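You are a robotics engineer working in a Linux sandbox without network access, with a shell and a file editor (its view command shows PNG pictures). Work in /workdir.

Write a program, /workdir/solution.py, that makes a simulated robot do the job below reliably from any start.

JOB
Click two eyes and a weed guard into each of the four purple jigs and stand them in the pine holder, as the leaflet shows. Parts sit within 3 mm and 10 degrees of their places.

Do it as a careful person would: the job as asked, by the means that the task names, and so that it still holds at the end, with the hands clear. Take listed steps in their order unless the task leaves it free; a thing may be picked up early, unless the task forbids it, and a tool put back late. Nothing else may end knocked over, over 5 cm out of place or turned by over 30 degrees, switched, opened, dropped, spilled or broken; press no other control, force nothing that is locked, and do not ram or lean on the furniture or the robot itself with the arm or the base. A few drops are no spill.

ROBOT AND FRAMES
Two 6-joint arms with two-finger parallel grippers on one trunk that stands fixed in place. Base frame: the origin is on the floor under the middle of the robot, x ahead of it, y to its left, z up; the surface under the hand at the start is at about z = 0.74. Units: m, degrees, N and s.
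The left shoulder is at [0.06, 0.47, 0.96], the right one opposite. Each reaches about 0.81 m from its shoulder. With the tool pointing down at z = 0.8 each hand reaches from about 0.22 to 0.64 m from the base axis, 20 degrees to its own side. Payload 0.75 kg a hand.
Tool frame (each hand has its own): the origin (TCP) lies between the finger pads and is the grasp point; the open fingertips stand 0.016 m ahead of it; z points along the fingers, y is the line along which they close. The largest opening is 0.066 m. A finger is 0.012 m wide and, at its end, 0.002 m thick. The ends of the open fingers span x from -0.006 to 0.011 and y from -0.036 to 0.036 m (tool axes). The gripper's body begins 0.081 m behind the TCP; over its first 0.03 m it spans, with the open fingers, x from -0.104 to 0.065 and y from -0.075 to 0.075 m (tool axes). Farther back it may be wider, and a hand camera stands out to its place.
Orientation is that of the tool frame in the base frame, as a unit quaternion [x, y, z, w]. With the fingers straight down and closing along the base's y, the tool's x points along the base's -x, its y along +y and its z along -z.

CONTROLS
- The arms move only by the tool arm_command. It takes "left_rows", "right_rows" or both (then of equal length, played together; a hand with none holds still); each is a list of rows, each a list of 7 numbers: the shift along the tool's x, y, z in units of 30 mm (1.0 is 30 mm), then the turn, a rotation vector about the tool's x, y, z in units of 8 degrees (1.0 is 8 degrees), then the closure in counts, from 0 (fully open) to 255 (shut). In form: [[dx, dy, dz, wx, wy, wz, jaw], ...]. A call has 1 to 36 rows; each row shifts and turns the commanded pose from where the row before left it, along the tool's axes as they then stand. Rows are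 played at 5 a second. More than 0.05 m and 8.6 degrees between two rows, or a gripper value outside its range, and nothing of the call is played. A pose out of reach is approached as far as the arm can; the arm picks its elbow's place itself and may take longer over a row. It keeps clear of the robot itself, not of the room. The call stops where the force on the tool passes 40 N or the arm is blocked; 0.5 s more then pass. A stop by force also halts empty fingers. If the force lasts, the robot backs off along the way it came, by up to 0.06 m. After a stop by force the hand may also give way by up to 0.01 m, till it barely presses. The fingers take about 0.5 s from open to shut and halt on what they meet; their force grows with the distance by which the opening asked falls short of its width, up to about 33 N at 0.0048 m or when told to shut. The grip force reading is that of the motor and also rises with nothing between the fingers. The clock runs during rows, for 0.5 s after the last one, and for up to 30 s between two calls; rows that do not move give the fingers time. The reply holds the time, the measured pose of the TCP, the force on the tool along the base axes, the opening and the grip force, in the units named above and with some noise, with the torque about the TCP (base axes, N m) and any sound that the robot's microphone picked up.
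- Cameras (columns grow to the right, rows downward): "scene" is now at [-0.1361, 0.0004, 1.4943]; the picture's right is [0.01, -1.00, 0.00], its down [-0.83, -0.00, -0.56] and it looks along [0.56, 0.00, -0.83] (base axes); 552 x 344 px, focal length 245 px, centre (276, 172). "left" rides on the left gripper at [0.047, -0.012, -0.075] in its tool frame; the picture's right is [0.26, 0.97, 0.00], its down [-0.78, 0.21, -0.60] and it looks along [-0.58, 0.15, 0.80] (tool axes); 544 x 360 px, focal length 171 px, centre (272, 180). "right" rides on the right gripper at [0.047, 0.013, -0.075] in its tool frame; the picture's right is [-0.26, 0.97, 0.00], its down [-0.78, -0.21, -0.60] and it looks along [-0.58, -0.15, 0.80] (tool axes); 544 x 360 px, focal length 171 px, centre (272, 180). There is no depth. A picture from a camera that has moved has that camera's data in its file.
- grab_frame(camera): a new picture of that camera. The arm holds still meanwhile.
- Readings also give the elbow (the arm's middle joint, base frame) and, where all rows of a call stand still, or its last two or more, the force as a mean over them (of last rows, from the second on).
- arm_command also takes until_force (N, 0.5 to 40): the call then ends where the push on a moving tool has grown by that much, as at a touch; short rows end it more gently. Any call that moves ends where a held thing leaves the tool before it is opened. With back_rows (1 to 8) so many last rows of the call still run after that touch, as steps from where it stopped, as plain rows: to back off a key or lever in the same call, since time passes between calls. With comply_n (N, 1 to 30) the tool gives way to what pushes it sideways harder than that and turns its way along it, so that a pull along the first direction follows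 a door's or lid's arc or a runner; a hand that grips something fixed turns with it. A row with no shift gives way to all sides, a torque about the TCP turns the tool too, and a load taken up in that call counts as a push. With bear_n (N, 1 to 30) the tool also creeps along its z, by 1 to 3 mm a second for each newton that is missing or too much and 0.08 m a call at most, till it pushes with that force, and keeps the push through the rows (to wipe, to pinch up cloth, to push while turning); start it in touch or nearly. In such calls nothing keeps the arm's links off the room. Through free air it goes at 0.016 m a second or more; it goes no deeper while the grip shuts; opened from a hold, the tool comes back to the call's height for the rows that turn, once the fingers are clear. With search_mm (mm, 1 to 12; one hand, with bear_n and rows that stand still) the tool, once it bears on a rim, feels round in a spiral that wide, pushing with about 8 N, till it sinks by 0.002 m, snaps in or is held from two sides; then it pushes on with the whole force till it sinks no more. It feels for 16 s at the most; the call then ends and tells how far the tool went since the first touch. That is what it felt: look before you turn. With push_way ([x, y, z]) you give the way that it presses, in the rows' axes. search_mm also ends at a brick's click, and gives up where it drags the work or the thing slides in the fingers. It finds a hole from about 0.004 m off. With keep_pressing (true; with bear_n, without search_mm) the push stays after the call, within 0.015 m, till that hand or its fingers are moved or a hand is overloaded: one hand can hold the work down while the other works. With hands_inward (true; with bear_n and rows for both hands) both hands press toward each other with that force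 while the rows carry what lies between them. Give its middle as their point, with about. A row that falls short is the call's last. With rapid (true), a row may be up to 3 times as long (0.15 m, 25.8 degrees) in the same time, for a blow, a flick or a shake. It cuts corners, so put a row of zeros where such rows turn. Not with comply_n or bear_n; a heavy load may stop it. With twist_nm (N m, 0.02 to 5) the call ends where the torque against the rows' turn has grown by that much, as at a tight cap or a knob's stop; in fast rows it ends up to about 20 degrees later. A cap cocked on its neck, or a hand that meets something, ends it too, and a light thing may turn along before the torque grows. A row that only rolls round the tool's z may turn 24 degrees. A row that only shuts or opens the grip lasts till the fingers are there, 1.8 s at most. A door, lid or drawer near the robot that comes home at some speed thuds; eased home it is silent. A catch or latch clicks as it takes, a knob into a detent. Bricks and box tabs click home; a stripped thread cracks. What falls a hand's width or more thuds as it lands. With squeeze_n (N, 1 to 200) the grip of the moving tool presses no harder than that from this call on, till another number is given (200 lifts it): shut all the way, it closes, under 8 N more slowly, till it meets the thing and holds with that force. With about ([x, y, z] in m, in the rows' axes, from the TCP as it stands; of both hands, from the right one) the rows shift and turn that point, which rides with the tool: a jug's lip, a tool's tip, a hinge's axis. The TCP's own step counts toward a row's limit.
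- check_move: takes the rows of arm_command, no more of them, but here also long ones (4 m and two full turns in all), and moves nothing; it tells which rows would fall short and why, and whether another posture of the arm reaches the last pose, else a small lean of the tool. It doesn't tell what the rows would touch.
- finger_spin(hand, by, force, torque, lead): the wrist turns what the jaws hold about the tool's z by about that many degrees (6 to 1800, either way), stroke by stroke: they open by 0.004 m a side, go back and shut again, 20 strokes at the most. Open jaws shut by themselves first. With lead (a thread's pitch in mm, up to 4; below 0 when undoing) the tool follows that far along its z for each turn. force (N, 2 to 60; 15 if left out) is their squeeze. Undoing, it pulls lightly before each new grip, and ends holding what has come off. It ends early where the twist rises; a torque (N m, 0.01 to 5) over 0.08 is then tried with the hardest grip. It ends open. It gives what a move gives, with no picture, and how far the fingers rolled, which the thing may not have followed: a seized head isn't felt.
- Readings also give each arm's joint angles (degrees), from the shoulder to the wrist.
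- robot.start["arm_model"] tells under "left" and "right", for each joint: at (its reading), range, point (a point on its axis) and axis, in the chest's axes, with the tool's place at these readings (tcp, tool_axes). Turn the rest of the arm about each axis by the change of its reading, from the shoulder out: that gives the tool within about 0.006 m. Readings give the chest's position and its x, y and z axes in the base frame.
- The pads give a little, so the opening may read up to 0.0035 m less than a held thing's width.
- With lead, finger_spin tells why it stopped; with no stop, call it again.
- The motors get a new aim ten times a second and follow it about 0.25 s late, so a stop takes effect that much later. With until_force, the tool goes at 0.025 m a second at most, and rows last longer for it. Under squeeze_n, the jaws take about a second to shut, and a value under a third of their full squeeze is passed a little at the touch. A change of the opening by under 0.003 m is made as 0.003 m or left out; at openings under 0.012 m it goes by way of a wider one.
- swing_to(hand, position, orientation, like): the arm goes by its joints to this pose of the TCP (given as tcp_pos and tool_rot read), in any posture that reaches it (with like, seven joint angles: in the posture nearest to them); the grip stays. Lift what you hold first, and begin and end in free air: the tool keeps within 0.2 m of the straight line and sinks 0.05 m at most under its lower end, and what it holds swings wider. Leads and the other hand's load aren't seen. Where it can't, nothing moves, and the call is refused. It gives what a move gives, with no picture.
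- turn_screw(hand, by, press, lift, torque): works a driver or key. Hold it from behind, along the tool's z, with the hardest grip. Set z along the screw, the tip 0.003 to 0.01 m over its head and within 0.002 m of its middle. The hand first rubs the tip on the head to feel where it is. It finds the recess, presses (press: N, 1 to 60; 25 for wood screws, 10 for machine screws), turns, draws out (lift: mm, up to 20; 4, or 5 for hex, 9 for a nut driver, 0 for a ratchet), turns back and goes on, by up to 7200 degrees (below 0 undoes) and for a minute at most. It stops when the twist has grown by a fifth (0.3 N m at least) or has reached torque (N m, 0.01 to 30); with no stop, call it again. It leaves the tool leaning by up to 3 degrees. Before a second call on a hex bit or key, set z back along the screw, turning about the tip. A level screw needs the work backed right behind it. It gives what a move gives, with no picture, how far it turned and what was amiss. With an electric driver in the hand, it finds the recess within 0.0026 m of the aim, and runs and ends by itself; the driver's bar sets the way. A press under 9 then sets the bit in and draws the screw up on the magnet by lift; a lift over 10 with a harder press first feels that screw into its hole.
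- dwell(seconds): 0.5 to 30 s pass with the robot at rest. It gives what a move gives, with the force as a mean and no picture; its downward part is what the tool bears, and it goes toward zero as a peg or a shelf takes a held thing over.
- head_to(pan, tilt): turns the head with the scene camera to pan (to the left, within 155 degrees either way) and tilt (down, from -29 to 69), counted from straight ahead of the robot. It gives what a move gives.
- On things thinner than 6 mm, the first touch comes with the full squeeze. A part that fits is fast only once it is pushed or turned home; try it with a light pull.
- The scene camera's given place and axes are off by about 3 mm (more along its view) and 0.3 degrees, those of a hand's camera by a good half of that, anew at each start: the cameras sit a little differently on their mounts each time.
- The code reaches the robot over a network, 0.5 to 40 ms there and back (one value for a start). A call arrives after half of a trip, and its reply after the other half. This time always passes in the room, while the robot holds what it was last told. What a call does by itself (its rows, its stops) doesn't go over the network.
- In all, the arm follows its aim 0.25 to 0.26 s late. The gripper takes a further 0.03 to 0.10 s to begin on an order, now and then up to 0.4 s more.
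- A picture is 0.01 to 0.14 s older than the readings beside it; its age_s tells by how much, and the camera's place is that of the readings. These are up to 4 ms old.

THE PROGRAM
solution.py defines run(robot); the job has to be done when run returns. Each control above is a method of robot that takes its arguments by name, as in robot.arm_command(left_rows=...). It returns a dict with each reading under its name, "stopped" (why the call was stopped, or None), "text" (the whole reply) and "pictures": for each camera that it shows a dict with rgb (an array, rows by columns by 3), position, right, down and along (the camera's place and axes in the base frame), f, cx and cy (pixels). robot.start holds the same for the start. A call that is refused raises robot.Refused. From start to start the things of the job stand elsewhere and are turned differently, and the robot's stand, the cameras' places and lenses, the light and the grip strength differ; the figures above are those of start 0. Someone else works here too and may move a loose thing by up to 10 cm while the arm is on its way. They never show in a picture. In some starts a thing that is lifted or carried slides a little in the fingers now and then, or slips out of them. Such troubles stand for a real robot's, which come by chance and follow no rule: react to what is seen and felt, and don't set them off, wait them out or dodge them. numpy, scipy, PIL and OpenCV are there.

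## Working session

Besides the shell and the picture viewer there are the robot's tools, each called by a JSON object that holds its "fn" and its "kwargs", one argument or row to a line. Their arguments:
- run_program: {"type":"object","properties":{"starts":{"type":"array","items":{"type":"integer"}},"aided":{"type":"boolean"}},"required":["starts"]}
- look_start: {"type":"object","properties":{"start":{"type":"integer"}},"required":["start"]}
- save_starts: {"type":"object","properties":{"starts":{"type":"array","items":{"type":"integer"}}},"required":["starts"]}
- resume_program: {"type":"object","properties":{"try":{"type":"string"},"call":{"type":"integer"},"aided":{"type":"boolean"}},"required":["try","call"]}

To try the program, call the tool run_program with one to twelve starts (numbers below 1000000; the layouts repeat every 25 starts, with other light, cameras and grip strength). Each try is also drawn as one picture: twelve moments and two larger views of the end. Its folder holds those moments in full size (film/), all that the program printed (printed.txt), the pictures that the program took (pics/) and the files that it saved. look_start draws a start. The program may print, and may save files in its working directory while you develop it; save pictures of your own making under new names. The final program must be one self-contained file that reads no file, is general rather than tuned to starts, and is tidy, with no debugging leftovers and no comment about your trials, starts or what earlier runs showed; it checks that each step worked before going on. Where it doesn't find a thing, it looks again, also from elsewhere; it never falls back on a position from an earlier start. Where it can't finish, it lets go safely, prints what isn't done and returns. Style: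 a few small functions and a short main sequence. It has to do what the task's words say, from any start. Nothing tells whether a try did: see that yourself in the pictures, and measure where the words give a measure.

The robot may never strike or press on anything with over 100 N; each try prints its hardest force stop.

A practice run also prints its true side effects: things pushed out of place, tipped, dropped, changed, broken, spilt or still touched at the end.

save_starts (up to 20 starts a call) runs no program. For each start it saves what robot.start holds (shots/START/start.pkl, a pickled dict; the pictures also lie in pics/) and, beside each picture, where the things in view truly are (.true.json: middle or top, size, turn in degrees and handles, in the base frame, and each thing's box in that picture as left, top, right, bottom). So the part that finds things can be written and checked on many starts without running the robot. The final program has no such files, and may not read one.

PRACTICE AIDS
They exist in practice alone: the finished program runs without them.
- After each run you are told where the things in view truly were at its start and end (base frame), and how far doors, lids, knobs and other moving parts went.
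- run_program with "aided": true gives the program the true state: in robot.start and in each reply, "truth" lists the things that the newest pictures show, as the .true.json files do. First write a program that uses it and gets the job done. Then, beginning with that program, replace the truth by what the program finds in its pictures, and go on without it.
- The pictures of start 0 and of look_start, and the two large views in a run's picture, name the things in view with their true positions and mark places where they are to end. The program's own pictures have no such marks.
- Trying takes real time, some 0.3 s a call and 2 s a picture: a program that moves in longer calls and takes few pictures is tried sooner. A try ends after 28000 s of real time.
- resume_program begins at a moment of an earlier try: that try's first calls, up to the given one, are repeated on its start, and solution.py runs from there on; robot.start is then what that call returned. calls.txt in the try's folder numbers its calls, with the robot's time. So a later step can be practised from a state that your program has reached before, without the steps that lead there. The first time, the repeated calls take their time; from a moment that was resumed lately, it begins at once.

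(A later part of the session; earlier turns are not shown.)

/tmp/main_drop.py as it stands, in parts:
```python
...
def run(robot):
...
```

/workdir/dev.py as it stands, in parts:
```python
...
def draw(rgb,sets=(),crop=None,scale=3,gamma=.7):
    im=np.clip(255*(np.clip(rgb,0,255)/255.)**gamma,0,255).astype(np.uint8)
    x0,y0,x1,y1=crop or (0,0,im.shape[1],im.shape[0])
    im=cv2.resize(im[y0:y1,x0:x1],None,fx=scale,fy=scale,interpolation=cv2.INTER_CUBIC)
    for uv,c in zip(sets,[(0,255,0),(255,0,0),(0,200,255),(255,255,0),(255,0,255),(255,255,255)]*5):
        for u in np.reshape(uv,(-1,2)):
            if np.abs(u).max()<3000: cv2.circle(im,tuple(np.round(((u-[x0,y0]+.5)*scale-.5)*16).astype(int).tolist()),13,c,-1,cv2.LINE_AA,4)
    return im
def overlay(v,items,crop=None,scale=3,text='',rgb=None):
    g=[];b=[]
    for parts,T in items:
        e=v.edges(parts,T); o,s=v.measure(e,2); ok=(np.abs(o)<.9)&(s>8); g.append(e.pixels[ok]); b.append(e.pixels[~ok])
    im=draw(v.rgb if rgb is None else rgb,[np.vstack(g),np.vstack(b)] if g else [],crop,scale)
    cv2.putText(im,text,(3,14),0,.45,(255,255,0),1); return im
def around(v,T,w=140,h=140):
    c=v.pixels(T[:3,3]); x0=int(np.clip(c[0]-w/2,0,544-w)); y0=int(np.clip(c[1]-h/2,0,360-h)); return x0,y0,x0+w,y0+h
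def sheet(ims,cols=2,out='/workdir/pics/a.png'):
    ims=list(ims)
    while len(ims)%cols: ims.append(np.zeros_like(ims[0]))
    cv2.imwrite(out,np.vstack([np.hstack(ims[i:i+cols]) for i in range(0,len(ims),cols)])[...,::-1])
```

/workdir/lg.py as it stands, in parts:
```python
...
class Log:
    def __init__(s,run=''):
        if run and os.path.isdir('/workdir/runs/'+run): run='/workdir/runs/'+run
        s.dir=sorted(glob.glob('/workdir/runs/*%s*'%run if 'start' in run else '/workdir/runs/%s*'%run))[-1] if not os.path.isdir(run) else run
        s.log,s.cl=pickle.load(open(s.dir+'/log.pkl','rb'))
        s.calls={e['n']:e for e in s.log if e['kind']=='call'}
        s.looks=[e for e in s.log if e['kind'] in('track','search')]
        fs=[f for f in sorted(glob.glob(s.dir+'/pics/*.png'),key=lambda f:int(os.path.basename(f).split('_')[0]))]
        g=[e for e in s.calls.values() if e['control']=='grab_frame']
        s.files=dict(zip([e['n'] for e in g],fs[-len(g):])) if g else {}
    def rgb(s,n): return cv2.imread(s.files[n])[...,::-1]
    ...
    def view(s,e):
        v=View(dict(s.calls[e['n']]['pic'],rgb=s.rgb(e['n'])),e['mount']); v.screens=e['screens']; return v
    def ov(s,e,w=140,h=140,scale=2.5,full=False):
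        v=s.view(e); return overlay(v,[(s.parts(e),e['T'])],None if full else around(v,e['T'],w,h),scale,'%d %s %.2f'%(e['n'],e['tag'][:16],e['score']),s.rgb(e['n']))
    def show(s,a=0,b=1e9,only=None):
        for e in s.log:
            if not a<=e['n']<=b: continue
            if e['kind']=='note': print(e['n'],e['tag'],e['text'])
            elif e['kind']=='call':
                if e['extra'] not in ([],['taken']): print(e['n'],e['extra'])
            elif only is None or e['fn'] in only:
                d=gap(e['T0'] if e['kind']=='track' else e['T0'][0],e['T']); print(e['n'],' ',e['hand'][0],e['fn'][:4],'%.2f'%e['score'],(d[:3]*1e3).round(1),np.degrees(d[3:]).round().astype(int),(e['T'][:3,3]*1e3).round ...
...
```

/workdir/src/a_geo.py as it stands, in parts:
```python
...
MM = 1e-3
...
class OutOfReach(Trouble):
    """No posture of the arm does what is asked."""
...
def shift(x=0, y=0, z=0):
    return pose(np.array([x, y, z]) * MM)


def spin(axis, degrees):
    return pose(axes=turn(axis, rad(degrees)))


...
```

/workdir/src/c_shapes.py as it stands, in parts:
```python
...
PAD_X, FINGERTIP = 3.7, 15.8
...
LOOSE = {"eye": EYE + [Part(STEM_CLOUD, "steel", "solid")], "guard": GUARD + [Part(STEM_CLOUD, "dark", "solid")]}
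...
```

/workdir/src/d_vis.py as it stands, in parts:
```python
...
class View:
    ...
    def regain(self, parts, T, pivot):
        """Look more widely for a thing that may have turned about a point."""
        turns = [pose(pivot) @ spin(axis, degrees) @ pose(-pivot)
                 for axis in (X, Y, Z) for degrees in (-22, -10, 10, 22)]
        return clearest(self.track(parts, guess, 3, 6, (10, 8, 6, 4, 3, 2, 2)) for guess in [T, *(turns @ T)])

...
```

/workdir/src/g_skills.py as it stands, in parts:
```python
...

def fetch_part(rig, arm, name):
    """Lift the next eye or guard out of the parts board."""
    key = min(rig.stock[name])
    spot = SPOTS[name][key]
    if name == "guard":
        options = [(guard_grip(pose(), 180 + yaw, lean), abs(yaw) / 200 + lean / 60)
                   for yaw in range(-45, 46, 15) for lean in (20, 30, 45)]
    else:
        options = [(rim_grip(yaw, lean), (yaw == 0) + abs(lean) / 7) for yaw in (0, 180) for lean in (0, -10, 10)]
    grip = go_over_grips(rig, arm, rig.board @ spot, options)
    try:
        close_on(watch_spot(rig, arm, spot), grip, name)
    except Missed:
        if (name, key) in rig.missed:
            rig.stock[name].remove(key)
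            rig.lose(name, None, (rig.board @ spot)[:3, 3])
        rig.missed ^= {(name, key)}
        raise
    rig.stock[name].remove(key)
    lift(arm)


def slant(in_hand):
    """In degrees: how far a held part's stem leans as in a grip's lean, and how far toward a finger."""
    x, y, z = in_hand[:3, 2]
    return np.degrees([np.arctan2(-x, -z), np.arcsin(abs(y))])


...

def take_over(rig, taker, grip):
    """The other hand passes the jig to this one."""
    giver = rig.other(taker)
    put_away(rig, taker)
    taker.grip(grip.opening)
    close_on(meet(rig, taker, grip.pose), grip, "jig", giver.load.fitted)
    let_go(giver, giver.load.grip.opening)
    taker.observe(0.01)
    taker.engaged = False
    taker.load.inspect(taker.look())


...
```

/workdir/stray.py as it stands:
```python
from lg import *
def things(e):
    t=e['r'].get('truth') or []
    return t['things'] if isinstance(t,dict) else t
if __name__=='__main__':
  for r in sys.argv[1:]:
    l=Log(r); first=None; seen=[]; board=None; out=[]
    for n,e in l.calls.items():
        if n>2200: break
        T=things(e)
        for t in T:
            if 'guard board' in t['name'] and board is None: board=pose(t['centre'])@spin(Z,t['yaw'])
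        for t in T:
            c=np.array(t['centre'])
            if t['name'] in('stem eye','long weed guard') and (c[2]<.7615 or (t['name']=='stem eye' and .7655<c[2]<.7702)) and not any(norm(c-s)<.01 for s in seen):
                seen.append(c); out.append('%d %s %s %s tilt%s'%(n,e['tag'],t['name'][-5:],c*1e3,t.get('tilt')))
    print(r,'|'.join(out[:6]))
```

```bash
cd /workdir && cat > /tmp/u.py <<'E'
import sys,subprocess,re
for r in sys.argv[1:]:
    o=subprocess.run(['python','sr.py',r],capture_output=True,text=True,cwd='/workdir'); last=None; k=0
    for l in (o.stdout+o.stderr).splitlines():
        l=l.replace("('the loose eye is not in sight')",'NS').replace("('the loose guard is not in sight')",'NS').replace("OutOfReach('no posture reaches there')",'NOPOSE').replace('fetch_part','part').replace('take_over','over')
        key=re.sub(r'^\d+ ','',l)
        if re.fullmatch(r'[LR],\w+ (NS|NOPOSE)',key): print(key[0]+key.split()[1],end=' '); k=1; continue
        if k: print(); k=0
        print(l[:190])
    if k: print()
E
python /tmp/u.py 033_start105 033_start106 033_start107
```

```text
== 033_start105
2 fetch_jig: width 22.50
30 part:R,eye width 11.50 !thud51 LOST right eye
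57 over:R width 7.50
94 L,eye 64 0.16 [576 38 768] grip [25 32.] [-41 23.] 4 61 0.13 [569 32 768] ground 4.87 there [3.7 2.7 2.5] ground -0.30 there [ 0.5 -0.4 0.3] width 11.50 regain 0.26 0.58 [ 4.3 30.9] slant
120 put_away:L
120 lay_down:L lay [464 -46 747.] [76 9 64.] 0.00 {e 464 -46 745 t180}
129 over:L width 22.50
157 R,eye 83 0.21 [463 -49 744] grip [174 28.] [147  3.] 6 77 0.21 [463 -67 744] ground -1.07 there [-0 -0.2 -0.1] width 11.50 slant [147  3.]
181 put_away:R
181 lay_down:R lay [ 524 -414 747.] [ 38 -92 -11.] 0.00 {e 531 -395 746 t90}
190 R,eye 69 0.04 [532 -392 744] grip [81 28.] [53 1.] 96 NS {e 562 -346 744 t49}
199 R,eye 79 0.18 [561 -345 744] grip [54 28.] [26 4.] 68 84 0.18 [566 -339 744] ground 8.18 there [-0.1 1.8 -0.1] width 11.50 slant [26 6.]
220 put_away:R p1.12 p0.09
239 part:R,guard width 4.50 !thud258 LOST right guard {d 549 -15 743 t90}
263 R,guard 78 0.14 [549 -31 744] 66 0.05 [552 -79 744] grip [90 28.] [118  2.] 25 76 0.14 [547 -32 744] ground 5.02 there [-6 -7.2 4.6] ground -2.71 there [ 2.1 2.8 -1.8] width 0.00 Missed(
308 R,guard 89 0.09 [556 -3 744] grip [90 28.] [62 9.] 17 80 0.08 [555  3 744] OutOfReach('the right arm cannot reach tha
323 over:R width 7.30
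356 L,guard 57 0.07 [556 -4 744] NOPOSE
363 over:L width 22.70
397 R,guard 87 0.10 [554 -7 744] 78 0.09 [552 -34 744] grip [90 28.] [62 8.] 18 77 0.07 [554  4 744] OutOfReach('the right arm cannot reach tha
420 R,guard 91 0.11 [552 -10 744] grip [90 28.] [62 2.] 20 86 0.08 [554  3 744] 60 0.04 [553 -27 744] OutOfReach('the right arm cannot reach tha
431 over:R width 7.30
468 L,guard 58 0.08 [557 -5 744] NOPOSE
475 over:L width 22.50
503 R,guard 89 0.12 [552 -12 744] grip [90 28.] [62 3.] 19 88 0.07 [553  3 744] OutOfReach('the right arm cannot reach tha
514 R,guard 89 0.10 [553 -15 744] 91 0.10 [550 -39 744] grip [90 28.] [62 2.] 20 90 0.07 [554  3 744] OutOfReach('the right arm cannot reach tha
525 over:R width 7.30
560 L,guard 76 0.07 [555 -3 744] NOPOSE
567 over:L width 22.50
591 R,guard 77 0.09 [551 -11 744] 85 0.09 [550 -36 744] grip [90 28.] [62 7.] 14 89 0.07 [554  1 744] OutOfReach('the right arm cannot reach tha
607 R,guard 89 0.11 [552 -15 744] 89 0.11 [549 -36 744] grip [90 28.] [62 2.] 20 85 0.08 [555  2 744] OutOfReach('the right arm cannot reach tha
625 over:R ('the hand does not get to its mark')
672 over:R width 7.30
== 033_start106
2 fetch_jig: width 22.40
25 part:R,eye width 11.60 !thud41 !thud42 LOST right eye
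47 over:R width 6.90
87 L,eye 56 0.01 [460 428 744] grip [92 36.] [56 2.] 1000 NS
LNS LNS 
110 L,eye 59 0.01 [446 392 744] grip [54 24.] [30 3.] 1000 NS
119 L,eye 57 0.01 [427 357 744] grip [85 28.] [57 2.] 1000 NS
128 L,eye 57 0.01 [445 395 744] grip [89 16.] [-73  1.] 1000 NS
LNS 
144 L,eye 62 0.01 [431 358 744] 59 0.00 [438 374 744] grip [60 24.] [36 0.] 1000 NS
LNS 
160 L,eye 62 0.01 [429 358 744] 62 0.01 [438 375 744] grip [86 24.] [62 0.] 1000 NS
169 L,eye 56 0.01 [445 393 744] grip [91 24.] [67 0.] 1000 NS
LNS 
185 L,eye 70 0.00 [457 429 744] grip [46 12.] [-34  1.] 1000 NS
LNS 
201 L,eye 63 0.00 [460 428 744] grip [94 32.] [62 1.] 1000 NS
LNS LNS 
224 L,eye grip [51 24.] [27 2.] 1000 NS
LNS LNS 
247 L,eye 56 0.01 [431 359 744] 57 0.01 [448 395 744] grip [58 16.] [42 0.] 1000 NS
LNS LNS 
270 L,eye 59 0.01 [430 355 744] 59 0.01 [438 373 744] 61 0.01 [448 393 744] grip [54 16.] [38 0.] 1000 NS
LNS 
286 L,eye grip [83 16.] [67 1.] 1000 NS
LNS LNS LNS 
316 L,eye 61 0.01 [431 359 744] 62 0.01 [438 375 744] 58 0.01 [448 395 744] 62 0.00 [463 428 744] grip [83 20.] [63 4.] 1000 NS
LNS 
332 L,eye 62 0.01 [448 396 744] grip [53 28.] [25 2.] 1000 NS
341 over:L width 22.40
361 part:R,guard width 4.60 !thud378 LOST right guard {d 518 40 743 t90}
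383 R,guard 72 0.11 [533 29 744] NOPOSE
390 R,guard 74 0.11 [535 28 744] NOPOSE
397 over:R width 7.30
LNS LNS 
435 over:L width 22.40
460 R,guard 68 0.10 [539 25 744] NOPOSE
467 R,guard 76 0.11 [535 27 744] NOPOSE
== 033_start107
2 fetch_jig: width 22.60
25 part:R,eye width 11.50 !thud47 !thud48 LOST right eye {e 343 367 6 t90}
RNS 
60 over:R width 7.40
89 L,eye 56 0.01 [393 316 744] grip [52 28.] [24 1.] 1000 NS
LNS 
105 L,eye 58 0.01 [387 276 744] 59 0.01 [398 313 744] 61 0.01 [405 338 744] grip [54 28.] [26 1.] 1000 61 0.01 [408 357 744] NS
117 L,eye 57 0.01 [392 314 744] grip [101 16.] [-85  3.] 1000 NS
126 L,eye 58 0.01 [392 314 744] grip [98 28.] [70 0.] 1000 NS
135 L,eye 57 0.01 [395 315 744] 59 0.01 [405 352 744] grip [89 20.] [-69  1.] 1000 NS
144 L,eye 61 0.01 [392 313 744] grip [64 12.] [-52  1.] 1000 NS
153 L,eye 59 0.01 [395 315 744] grip [53 28.] [25 3.] 1000 NS
162 L,eye 58 0.01 [391 312 744] grip [49 20.] [29 2.] 1000 NS
171 L,eye grip [87 8.] [-79  1.] 1000 NS
180 L,eye 57 0.01 [395 314 744] 59 0.01 [401 340 744] 59 0.01 [405 353 744] grip [172 28.] [144  2.] 1000 56 0.01 [400 336 744] NS
LNS 
202 L,eye 65 0.01 [403 337 744] 65 0.01 [407 351 744] grip [53 4.] [-49  1.] 1000 NS
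211 L,eye 67 0.01 [393 310 744] 59 0.01 [400 336 744] grip [63 16.] [-47  0.] 1000 NS
LNS 
227 L,eye 59 0.01 [402 315 744] grip [51 36.] [15 1.] 1000 NS
236 L,eye 61 0.01 [394 311 744] 57 0.01 [397 323 744] 58 0.01 [401 336 744] grip [49 28.] [21 0.] 1000 NS
245 L,eye 68 0.01 [395 313 744] grip [64 16.] [-48  3.] 1000 NS
254 over:L width 22.60
276 part:R,guard width 4.70 !thud301 LOST right guard {d 532 79 743 t90}
306 over:R width 7.40
335 L,guard 73 0.14 [530 68 744] grip [90 28.] [62 0.] 33 74 0.11 [529 60 744] 70 0.10 [524 86 744] ground -5.62 there [-3.3 -0.2 -1.7] ground -0.90 there [ 0.8 -1.1 0.4] width 5.00 regain 0
370 put_away:L
370 lay_down:L lay [404 58 742.] [-84 -33 43.] 0.00 {d 366 29 743 t90}
379 over:L width 22.90
419 R,guard 60 0.08 [325 25 744] 68 0.16 [374 41 744] grip [90 24.] [66 1.] -3 75 0.14 [372 46 744] ground 3.98 there [-0.6 -0.7 -0.4] width 4.70 slant [66 2.]
445 fit:R,guard regain 0.40 0.58 [ 6.2 44.7] regain 0.51 0.69 [13.4 9.4] ('a thing is not where it was expected')
463 put_away:R regain 0.55 0.65 [2.8 7.7] regain 0.55 0.67 [ 5.9 11.7] ('the hand does not get to its mark')
491 put_away:R regain 0.55 0.70 [ 1.7 11.4] regain 0.57 0.68 [ 8.3 26.8] regain 0.49 0.65 [2.7 7 ] ('the hand does not get to its mark')
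519 put_away:R regain 0.54 0.68 [ 3.4 23.1] regain 0.45 0.66 [ 4.7 26.1] p8.74 p8.52 regain 0.48 0.59 [9 5.7] ('the hand does not get to its mark') {d 536 -248 755 t90}
564 put_away:R regain 0.37 0.52 [5.5 9.3] regain 0.53 0.63 [ 4.6 24.3] p1.49 p-0.20
```

```bash
cd /workdir && python /tmp/u.py 033_start109:0:330 033_start112 033_start115:0:300 033_start116 | cut -c1-175 | awk '!/over:/'
```

```text
== 033_start109
2 fetch_jig: width 22.40
23 part:R,eye width 11.40 !thud43 LOST right eye {e 636 -22 745 t180}
RNOPOSE RNOPOSE 
LNS LNS 
RNS RNS RNS RNS RNOPOSE RNS 
LNS 
RNS 
== 033_start112
2 fetch_jig: width 22.70
23 part:R,eye width 11.50 !thud41 LOST right eye {e 590 -289 746 t90}
47 R,eye 67 0.15 [594 -289 744] grip [95 8.] [-87  2.] 3 63 0.15 [590 -284 744] ground 1.85 there [-2.3 0.7 0.3] ground 0.19 there [-2.2 1.4 0.4] width 11.60 slant [-86  0.]
75 put_away:R
75 lay_down:R lay [ 384 -474 747.] [-74  6 67.] 0.00 {e 361 -478 744 t49}
83 R,eye 83 0.14 [361 -469 744] grip [50 36.] [14 3.] 71 83 0.13 [364 -469 744] ground -0.17 there [0.5 1 0.3] width 11.60 slant [14 3.]
104 put_away:R p5.47 p-1.29
130 part:R,guard width 4.60 !thud147 LOST right guard {d 621 48 743 t90}
186 L,guard 89 0.13 [619 53 744] NOPOSE
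193 L,guard 70 0.13 [621 48 744] NOPOSE
200 L,guard 88 0.12 [622 50 744] NOPOSE
207 L,guard 91 0.13 [622 50 744] NOPOSE
214 L,guard 86 0.13 [621 52 744] NOPOSE
221 L,guard 91 0.12 [621 48 744] NOPOSE
228 L,guard 73 0.14 [620 50 744] NOPOSE
235 L,guard 76 0.13 [621 51 744] NOPOSE
242 L,guard 89 0.14 [621 53 744] NOPOSE
249 L,guard 91 0.13 [620 48 744] NOPOSE
256 L,guard 91 0.13 [621 51 744] NOPOSE
263 L,guard 89 0.13 [622 46 744] NOPOSE
270 L,guard 82 0.13 [622 51 744] NOPOSE
277 L,guard 87 0.13 [621 54 744] NOPOSE
284 L,guard 79 0.13 [621 52 744] NOPOSE
314 part:R,eye width 11.60 !thud333 LOST right eye {e 484 56 770 t90}
339 R,eye 71 0.12 [496 59 768] grip [87 40.] [43 61.] 3 57 0.04 [479 55 768] ground 1.21 there [ 0.2 -1.9 1.6] ground 1.93 there [ 2 -1.8 1.8] width 10.40 regain 0.35 0.68 [3.
372 put_away:R
372 lay_down:R lay [ 532 -482 747.] [-79 -31 53.] 0.00 {e 545 -473 744 t49}
381 R,eye 84 0.16 [552 -470 744] grip [52 36.] [16 0.] 1000 79 0.14 [534 -477 744] ground -0.90 there [ 3.5 -3.7 2.4] ground 0.05 there [ 1.9 -2.4 1.4] width 11.60 slant [14 0
418 put_away:R p7.10 p6.36 p1.08 p0.26
== 033_start115
2 fetch_jig: width 22.60
23 part:R,eye width 11.30 !thud39 LOST right eye {e 554 75 765 t180}
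65 L,eye 59 0.27 [546 77 768] grip [178 48.] [132  2.] 49 59 0.14 [560 64 768] ('the hand does not get to its mark') {e 551 75 765 t180}
102 L,eye 71 0.21 [542 77 768] grip [46 48.] [-2 4.] 56 NS
113 L,eye 72 0.21 [544 78 768] grip [177 48.] [135  0.] 54 NS
123 L,eye 72 0.23 [544 78 768] grip [178 48.] [134  2.] 51 57 0.14 [556 66 768] ground 7.81 there [5.3 3.2 6.2] 57 0.16 [551 66 768] ('the hand does not get to its mark')
169 L,eye 76 0.29 [544 77 768] grip [178 48.] [134  0.] 53 56 0.15 [555 65 768] ground 7.01 there [4.8 1.1 6.5] ground 0.94 there [1.8 0.2 2.5] width 2.30 Missed('the grip on 
207 L,eye 73 0.28 [543 77 768] grip [177 48.] [135  1.] 54 NS
217 L,eye 66 0.27 [544 79 768] grip [43 44.] [-1 3.] 48 NS
226 L,eye 69 0.26 [545 76 768] grip [178 48.] [134  0.] 54 67 0.15 [554 66 768] ground 8.08 there [5.8 6.3 7.6] ground -0.70 NS {e 551 78 765 t180}
265 L,eye 60 0.21 [544 80 768] grip [176 48.] [129  2.] 56 NS
276 L,eye 67 0.21 [543 80 768] grip [50 40.] [10 1.] 41 61 0.16 [540 88 768]
== 033_start116
2 fetch_jig: width 22.50
28 part:R,eye width 11.40 !thud48 LOST right eye {e 284 -11 745 t180}
54 R,eye 84 0.19 [282 -18 744] grip [178 36.] [142  1.] 24 74 0.19 [280 -14 744] ground 6.57 there [1.1 1.4 1.1] ground 0.77 there [0.3 2 0.1] width 11.30 slant [142  0.]
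85 put_away:R
85 lay_down:R lay [ 364 -418 747.] [-77 64 -6.] 0.00 {e 354 -415 745 t180}
94 R,eye 83 0.25 [351 -414 744] grip [176 36.] [148  1.] 53 74 0.21 [354 -412 744] ground 4.89 there [-0.1 1 -0.1] width 11.40 slant [148  2.]
113 put_away:R
113 lay_down:R lay [304 -54 747.] [-81 57 -13.] 0.00 {e 309 -54 746 t90}
121 R,eye 68 0.10 [304 -55 744] grip [89 20.] [-69  0.] 40 75 0.15 [311 -64 744] ground 1.54 there [-1.3 0.3 0.6] width 11.40 slant [-69  1.]
142 put_away:R
142 lay_down:R lay [ 400 -430 747.] [-71 -1 70.] 0.00 {e 388 -430 745 t180}
150 R,eye 83 0.25 [386 -429 744] grip [177 28.] [151  3.] 23 81 0.22 [388 -436 744] ground 4.05 there [0.2 0.1 0.2] width 11.30 slant [150  3.]
171 put_away:R
171 lay_down:R lay [292 -54 747.] [-78 59 -18.] 0.00 {e 295 -52 746 t90}
179 R,eye 62 0.10 [290 -54 744] grip [89 20.] [-69  0.] 51 79 0.14 [297 -62 744] ground 1.43 there [-1 -1.4 0.4] width 11.40 slant [-68  1.]
204 put_away:R
204 lay_down:R lay [ 356 -426 747.] [-71  2 71.] 0.00 {e 344 -425 745 t180}
212 R,eye 77 0.25 [343 -425 744] grip [176 36.] [148  1.] 60 74 0.20 [344 -423 744] NS
224 R,eye 77 0.22 [315 -486 744] grip [174 36.] [149  3.] 1000 NS
233 R,eye 77 0.24 [316 -484 744] grip [176 36.] [147  3.] 1000 NS
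242 R,eye 74 0.23 [316 -485 744] grip [173 36.] [151  3.] 1000 60 0.11 [315 -484 744] ground 4.76 there [1.3 0.3 0.8] width 11.40 slant [151  3.]
265 put_away:R
265 lay_down:R lay [300 -66 747.] [-86 47 -20.] 0.00 {e 289 -61 745 t180}
273 R,eye 83 0.23 [286 -66 744] grip [180 36.] [144  0.] 18 71 0.18 [287 -64 744] ground 6.36 there [ 1.4 -0.8 1.3] ground -0.01 there [-0.9 0.1 -0.8] width 11.40 slant [145  
303 put_away:R
303 lay_down:R lay [ 360 -410 747.] [-65 75 -9.] 0.00 {e 354 -410 745 t180}
312 R,eye 81 0.26 [352 -410 744] grip [176 36.] [147  2.] 51 74 0.20 [354 -407 744] ground 5.84 there [ 0.8 -1.4 0.4] width 11.40 slant [148  2.]
335 put_away:R
335 lay_down:R lay [308 -62 747.] [-84 53 -14.] 0.00 {e 302 -53 745 t180}
343 R,eye 83 0.21 [299 -57 744] grip [179 36.] [145  1.] 13 74 0.18 [299 -55 744] ground 6.02 there [ 1.3 -1  1.2] ground 0.61 there [ 0.4 -0  0.4] width 11.40 slant [145  1.]
372 put_away:R
372 lay_down:R lay [ 376 -410 747.] [-77 63 -9.] 0.16 {e 379 -419 746 t90}
381 R,eye 62 0.05 [375 -415 744] grip [86 28.] [58 1.] 27 !F403 ('the right arm was stopped: stopped in ro
408 R,eye 64 0.06 [375 -416 744] grip [90 28.] [62 1.] 27 NS
417 R,eye 62 0.05 [375 -416 744] grip [92 28.] [64 3.] 27 NS
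426 R,eye 57 0.08 [375 -417 744] grip [88 28.] [60 2.] 23 57 0.10 [383 -430 744] !F439 ('the right arm was stopped: stopped in ro
444 R,eye 65 0.07 [375 -417 744] grip [91 28.] [63 2.] 23 70 0.11 [383 -430 744] !F461 ('the right arm was stopped: stopped in ro
466 R,eye 65 0.07 [375 -416 744] grip [90 28.] [62 3.] 22 NS
475 R,eye 56 0.06 [374 -415 744] grip [85 24.] [61 2.] 33 58 0.09 [383 -428 744] !F488 ('the right arm was stopped: stopped in ro {e 380 -419 746 t90}
493 R,eye 65 0.08 [375 -417 744] grip [92 12.] [80 1.] 42 62 0.05 [378 -422 744] ground -1.02 there [ 0.5 -0.3 0.1] width 11.40 slant [80 0.]
519 put_away:R
519 lay_down:R lay [ 476 -434 747.] [-14 70 70.] 0.00 {e 470 -427 745 t180}
527 R,eye 84 0.25 [465 -429 744] grip [177 28.] [149  1.] 27 77 0.22 [467 -431 744] ground 2.91 there [-0.2 -1.4 -0.1] width 11.40 slant [150  1.]
546 put_away:R
546 lay_down:R lay [ 356 -422 747.] [-71 68 -19.] 0.00 {e 349 -421 745 t180}
554 R,eye 84 0.26 [346 -421 744] grip [175 36.] [148  3.] 42 71 0.23 [348 -419 744] ground 6.06 there [-0.6 -1.9 -0.2] width 11.20 slant [148  3.]
576 put_away:R
576 lay_down:R lay [304 -54 747.] [-80 59 -14.] 0.00 {e 305 -55 746 t90}
584 R,eye 59 0.09 [301 -57 744] grip [84 20.] [-64  4.] 48 79 0.14 [308 -65 744] ground 1.93 there [-2.2 -1.6 1.2] ground 0.10 there [-0.4 -0.9 0.2] width 11.40 slant [-63  2.
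609 put_away:R
609 lay_down:R lay [ 380 -430 747.] [-58 -40 71.] 0.00
```

```bash
cd /workdir && python - <<'E'
from lg import *
from sr import loose
l=Log('033_start116'); l.show(426,440,only=('update',))
for n in range(429,441):
    r=l.calls[n]['r']
    if 'right_tcp_pos' in r and l.calls[n]['control']!='grab_frame': print(n,np.array(r['right_tcp_pos'])*1e3,r['right_ft_force'],r['right_moment'],r['right_joint angles'])
ims=[draw(l.rgb(n),scale=.9) for n in l.files if 428<n<441][:3]
l=Log('033_start115'); ims+=[l.ov(e,100,66,4.9)[:324,:490] for e in l.looks if e['fn']=='update' and 65<e['n']<100][:6:2]
sheet([cv2.resize(i,(490,324)) for i in ims],3)
E
```

```text
426 fetch_stray:right,eye begin
429 fetch_stray:right,eye speck 0.57 0.08 [ 375. -417.  744.]
431 fetch_stray:right,eye grip [88. 28.] [60.  2.] 23
432 fetch_stray:right,eye speck 0.57 0.10 [ 383. -430.  744.]
434   r upda 0.60 [ 1.5 -4.   6.2] [0 0 0] [ 6.  -5.2 57.4]
434 fetch_stray:right,eye align [-2.2  4.3 -1.7] [-0.2 -0.4  0.2] 0
436   r upda 0.64 [-1.7 -2.1  3.9] [0 1 0] [ 3.5 -2.5 29.2]
436 fetch_stray:right,eye align [0.1 1.8 0. ] [-0.2 -1.2  0.2] 0
438   r upda 0.58 [-1.2 -1.   1.7] [0 1 0] [-0.8 -0.8 20. ]
438 fetch_stray:right,eye align [ 0.4  0.5 -0.1] [ 0.2 -0.8 -0.2] 0
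439 ['stopped in row 9 (right hand): the force on the tool passed its limit at 42 N (the readings are from after the stop); the commanded pose is now the measured one']
430 [ 342.8 -392.1  816.2] [1.9, 3.0, -1.2] [-0.17, 0.04, -0.14] [33.1, 7.3, 0.0, 141.7, -53.0, 34.1, -61.5]
431 [ 343.1 -392.4  816.5] [-0.7, -1.3, -0.7] [0.22, 0.02, 0.07] [33.1, 7.3, 0.0, 141.6, -53.2, 34.2, -61.4]
433 [ 359.8 -411.   787.6] [-0.7, -1.6, -0.7] [0.18, 0.0, 0.14] [30.0, 15.1, 0.0, 142.2, -72.8, 31.1, -44.1]
435 [ 375.2 -418.1  765.3] [-2.1, 0.6, -1.6] [-0.2, -0.06, -0.05] [26.9, 21.1, 0.0, 139.8, -81.1, 29.3, -37.8]
437 [ 382.2 -421.1  761.7] [0.8, 0.9, 0.2] [0.1, 0.07, 0.0] [26.3, 22.7, 0.0, 139.2, -85.5, 29.8, -34.2]
439 [ 383.  -420.8  757.7] [-5.6, -0.1, 7.8] [0.04, 0.13, 0.02] [27.2, 24.2, 0.0, 138.9, -87.5, 31.4, -30.7]
440 [ 383.2 -420.7  757.8] [-3.6, 2.1, 6.7] [-0.25, 0.13, -0.18] [27.2, 24.2, 0.0, 138.9, -87.7, 31.3, -30.4]
```

View /workdir/pics/a.png

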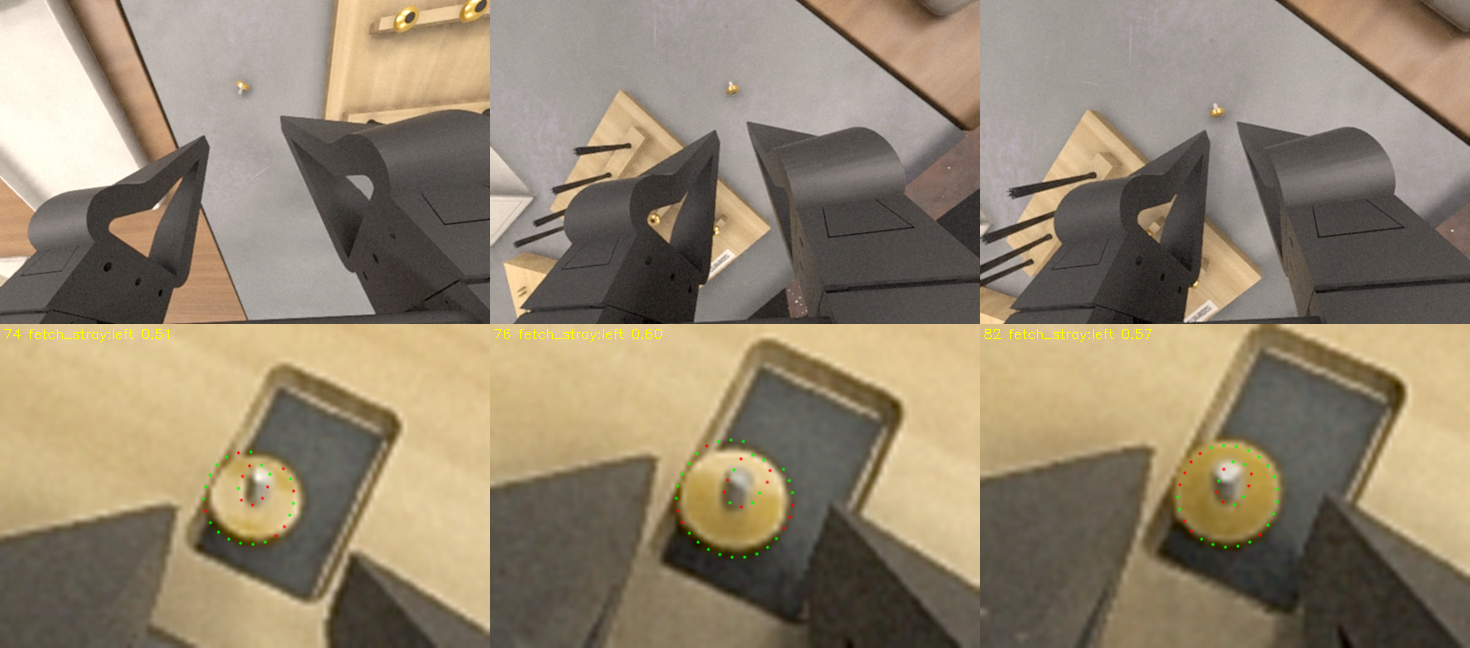

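```bash
cd /workdir && python - <<'E'
from lg import *
l=Log('033_start107'); l.show(440,463,only=('inspect',))
es=[e for e in l.looks if e['fn']=='inspect' and 440<e['n']<470]
sheet([l.ov(e,260,180,1.5) for e in es[:8]],4)
E
```

```text
440 fetch_stray:right,guard ground 3.98
441 fetch_stray:right,guard there [-0.6 -0.7 -0.4]
442 fetch_stray:right,guard width 4.70
445   r insp 0.42 [1.  0.2 0.2] [0 0 0] [21.2 -1.1 21.7]
445 fetch_stray:right,guard slant [66.  2.]
445 fit:right,guard begin
445 fit:right,guard way 24 -0.05 0.94
447   l insp 0.78 [-0.3  0.2  0.5] [ 1 -1  1] [ 2.6 -0.4  8.7]
447 fit:right,guard way 29 -0.19 0.98
449   r insp 0.53 [1.4 0.1 0.5] [0 0 0] [21.6 -1.1 22. ]
451   r insp 0.46 [-0.6 -0.1  0.1] [0 0 0] [21.  -1.2 22.1]
451 fit:right,guard align [ 3.7 -0.8 -0.8] [-2.5 -1.4 -1.8] 0
454   r insp 0.46 [-0.6 -0.  -0.1] [0 0 0] [20.9 -1.1 22. ]
454 fit:right,guard align [-0.3  2.1  2.2] [-0.7  1.6 -1.1] 0
456   r insp 0.40 [-0.5  0.   0. ] [0 0 0] [21.1 -1.1 22.1]
456 fit:right,guard regain 0.40 0.58 [ 6.2 44.7]
456 fit:right,guard align [ 4.  -0.6 -0.9] [ -2.  -44.9  -3.9] 0
458   r insp 0.51 [ 0.8  0.1 -0.5] [0 1 0] [22.4 -1.7 27.7]
458 fit:right,guard regain 0.51 0.69 [13.4  9.4]
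459   r insp 0.66 [ 0.2  0.  -0.3] [0 0 0] [27.1  0.4 15.7]
459 fit:right,guard EXC Trouble('a thing is not where it was expected')
460  way 24 -0.05 0.94
461  way 27 -0.14 0.94
463 put_away:right begin
463 put_away:right way 17 0.00 0.94
```

View /workdir/pics/a.png

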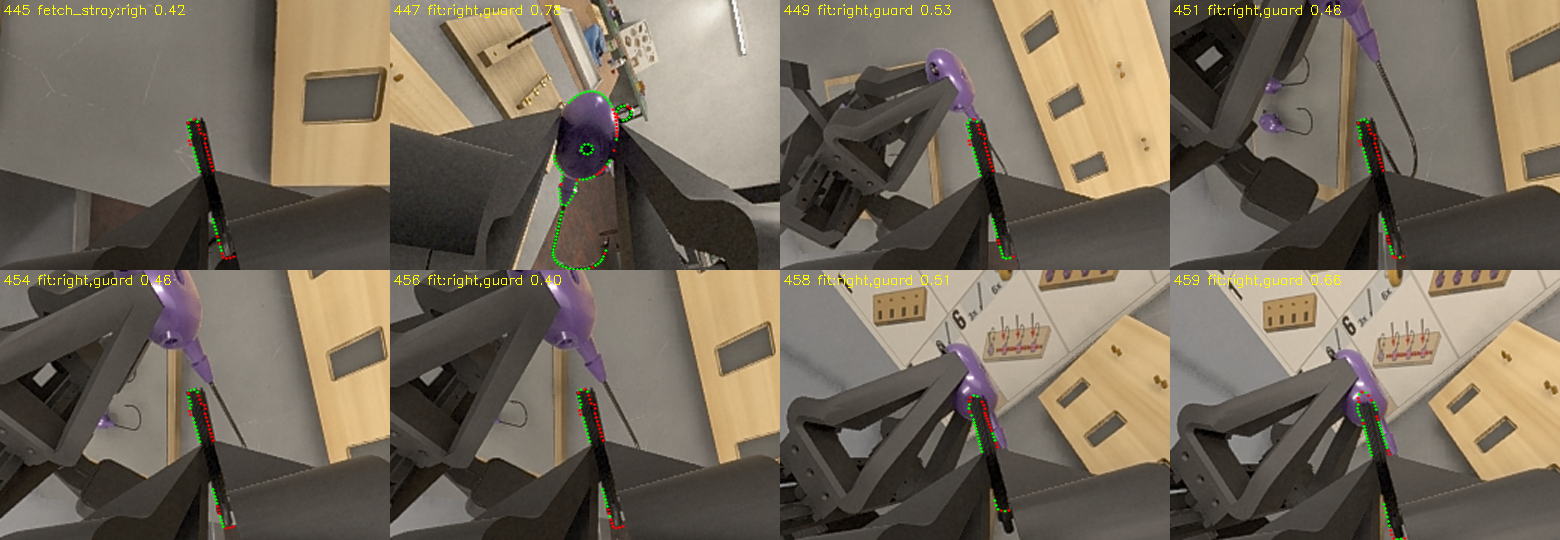

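```bash
cd /workdir && python - <<'E'
from lg import *
ims=[]
for r,ns in (('116',(142,204,519,609,85,113)),('112',(75,104)),('105',(120,220))):
    l=Log('033_start'+r)
    for n in ns:
        e=[e for e in l.looks if e['fn']=='inspect' and e['n']<=n][-1]; v=l.view(e)
        s=[v.regain(LOOSE['eye'],T,np.array([PAD_X,0,10])*MM) for T in (e['T'],e['T']@shift(z=3)@spin(inv(e['T'])[:3,1],180))]
        print(r,e['n'],slant(e['T']).round(),[(round(x.score,2),slant(x.pose).round()) for x in s])
        ims.append(overlay(v,[(LOOSE['eye'],e['T'])],around(v,e['T'],60,60),4,'%s %d'%(r,n),l.rgb(e['n'])))
l=Log('033_start107'); e=[e for e in l.looks if e['fn']=='inspect' and e['n']==445][0]; v=l.view(e)
print([(round(x.score,2),slant(x.pose).round()) for T in (e['T'],e['T']@shift(z=42)@spin(Y,180)) for x in [v.regain(LOOSE['guard'],T,np.array([PAD_X,0,10])*MM)]])
sheet(ims,5)
E
```

```text
116 142 [-69.   2.] [(np.float64(0.83), array([-70.,   3.])), (np.float64(0.44), array([122.,   0.]))]
116 204 [-68.   2.] [(np.float64(0.84), array([-67.,   7.])), (np.float64(0.46), array([126.,   0.]))]
116 519 [79.  1.] [(np.float64(0.36), array([78., 18.])), (np.float64(0.43), array([-103.,    5.]))]
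116 609 [-63.   2.] [(np.float64(0.84), array([-62.,   4.])), (np.float64(0.56), array([142.,   5.]))]
116 85 [142.   0.] [(np.float64(0.64), array([141.,   2.])), (np.float64(0.58), array([-26.,  13.]))]
116 113 [149.   2.] [(np.float64(0.71), array([146.,   1.])), (np.float64(0.65), array([-46.,   4.]))]
112 75 [-86.   0.] [(np.float64(0.76), array([-85.,   2.])), (np.float64(0.43), array([95.,  1.]))]
112 104 [14.  2.] [(np.float64(0.73), array([14.,  2.])), (np.float64(0.42), array([-169.,    1.]))]
105 120 [-42.  24.] [(np.float64(0.58), array([-33.,  51.])), (np.float64(0.73), array([134.,  30.]))]
105 220 [26.  6.] [(np.float64(0.79), array([27.,  8.])), (np.float64(0.38), array([-160.,   13.]))]
[(np.float64(0.53), array([24.,  8.])), (np.float64(0.78), array([-104.,    1.]))]
```

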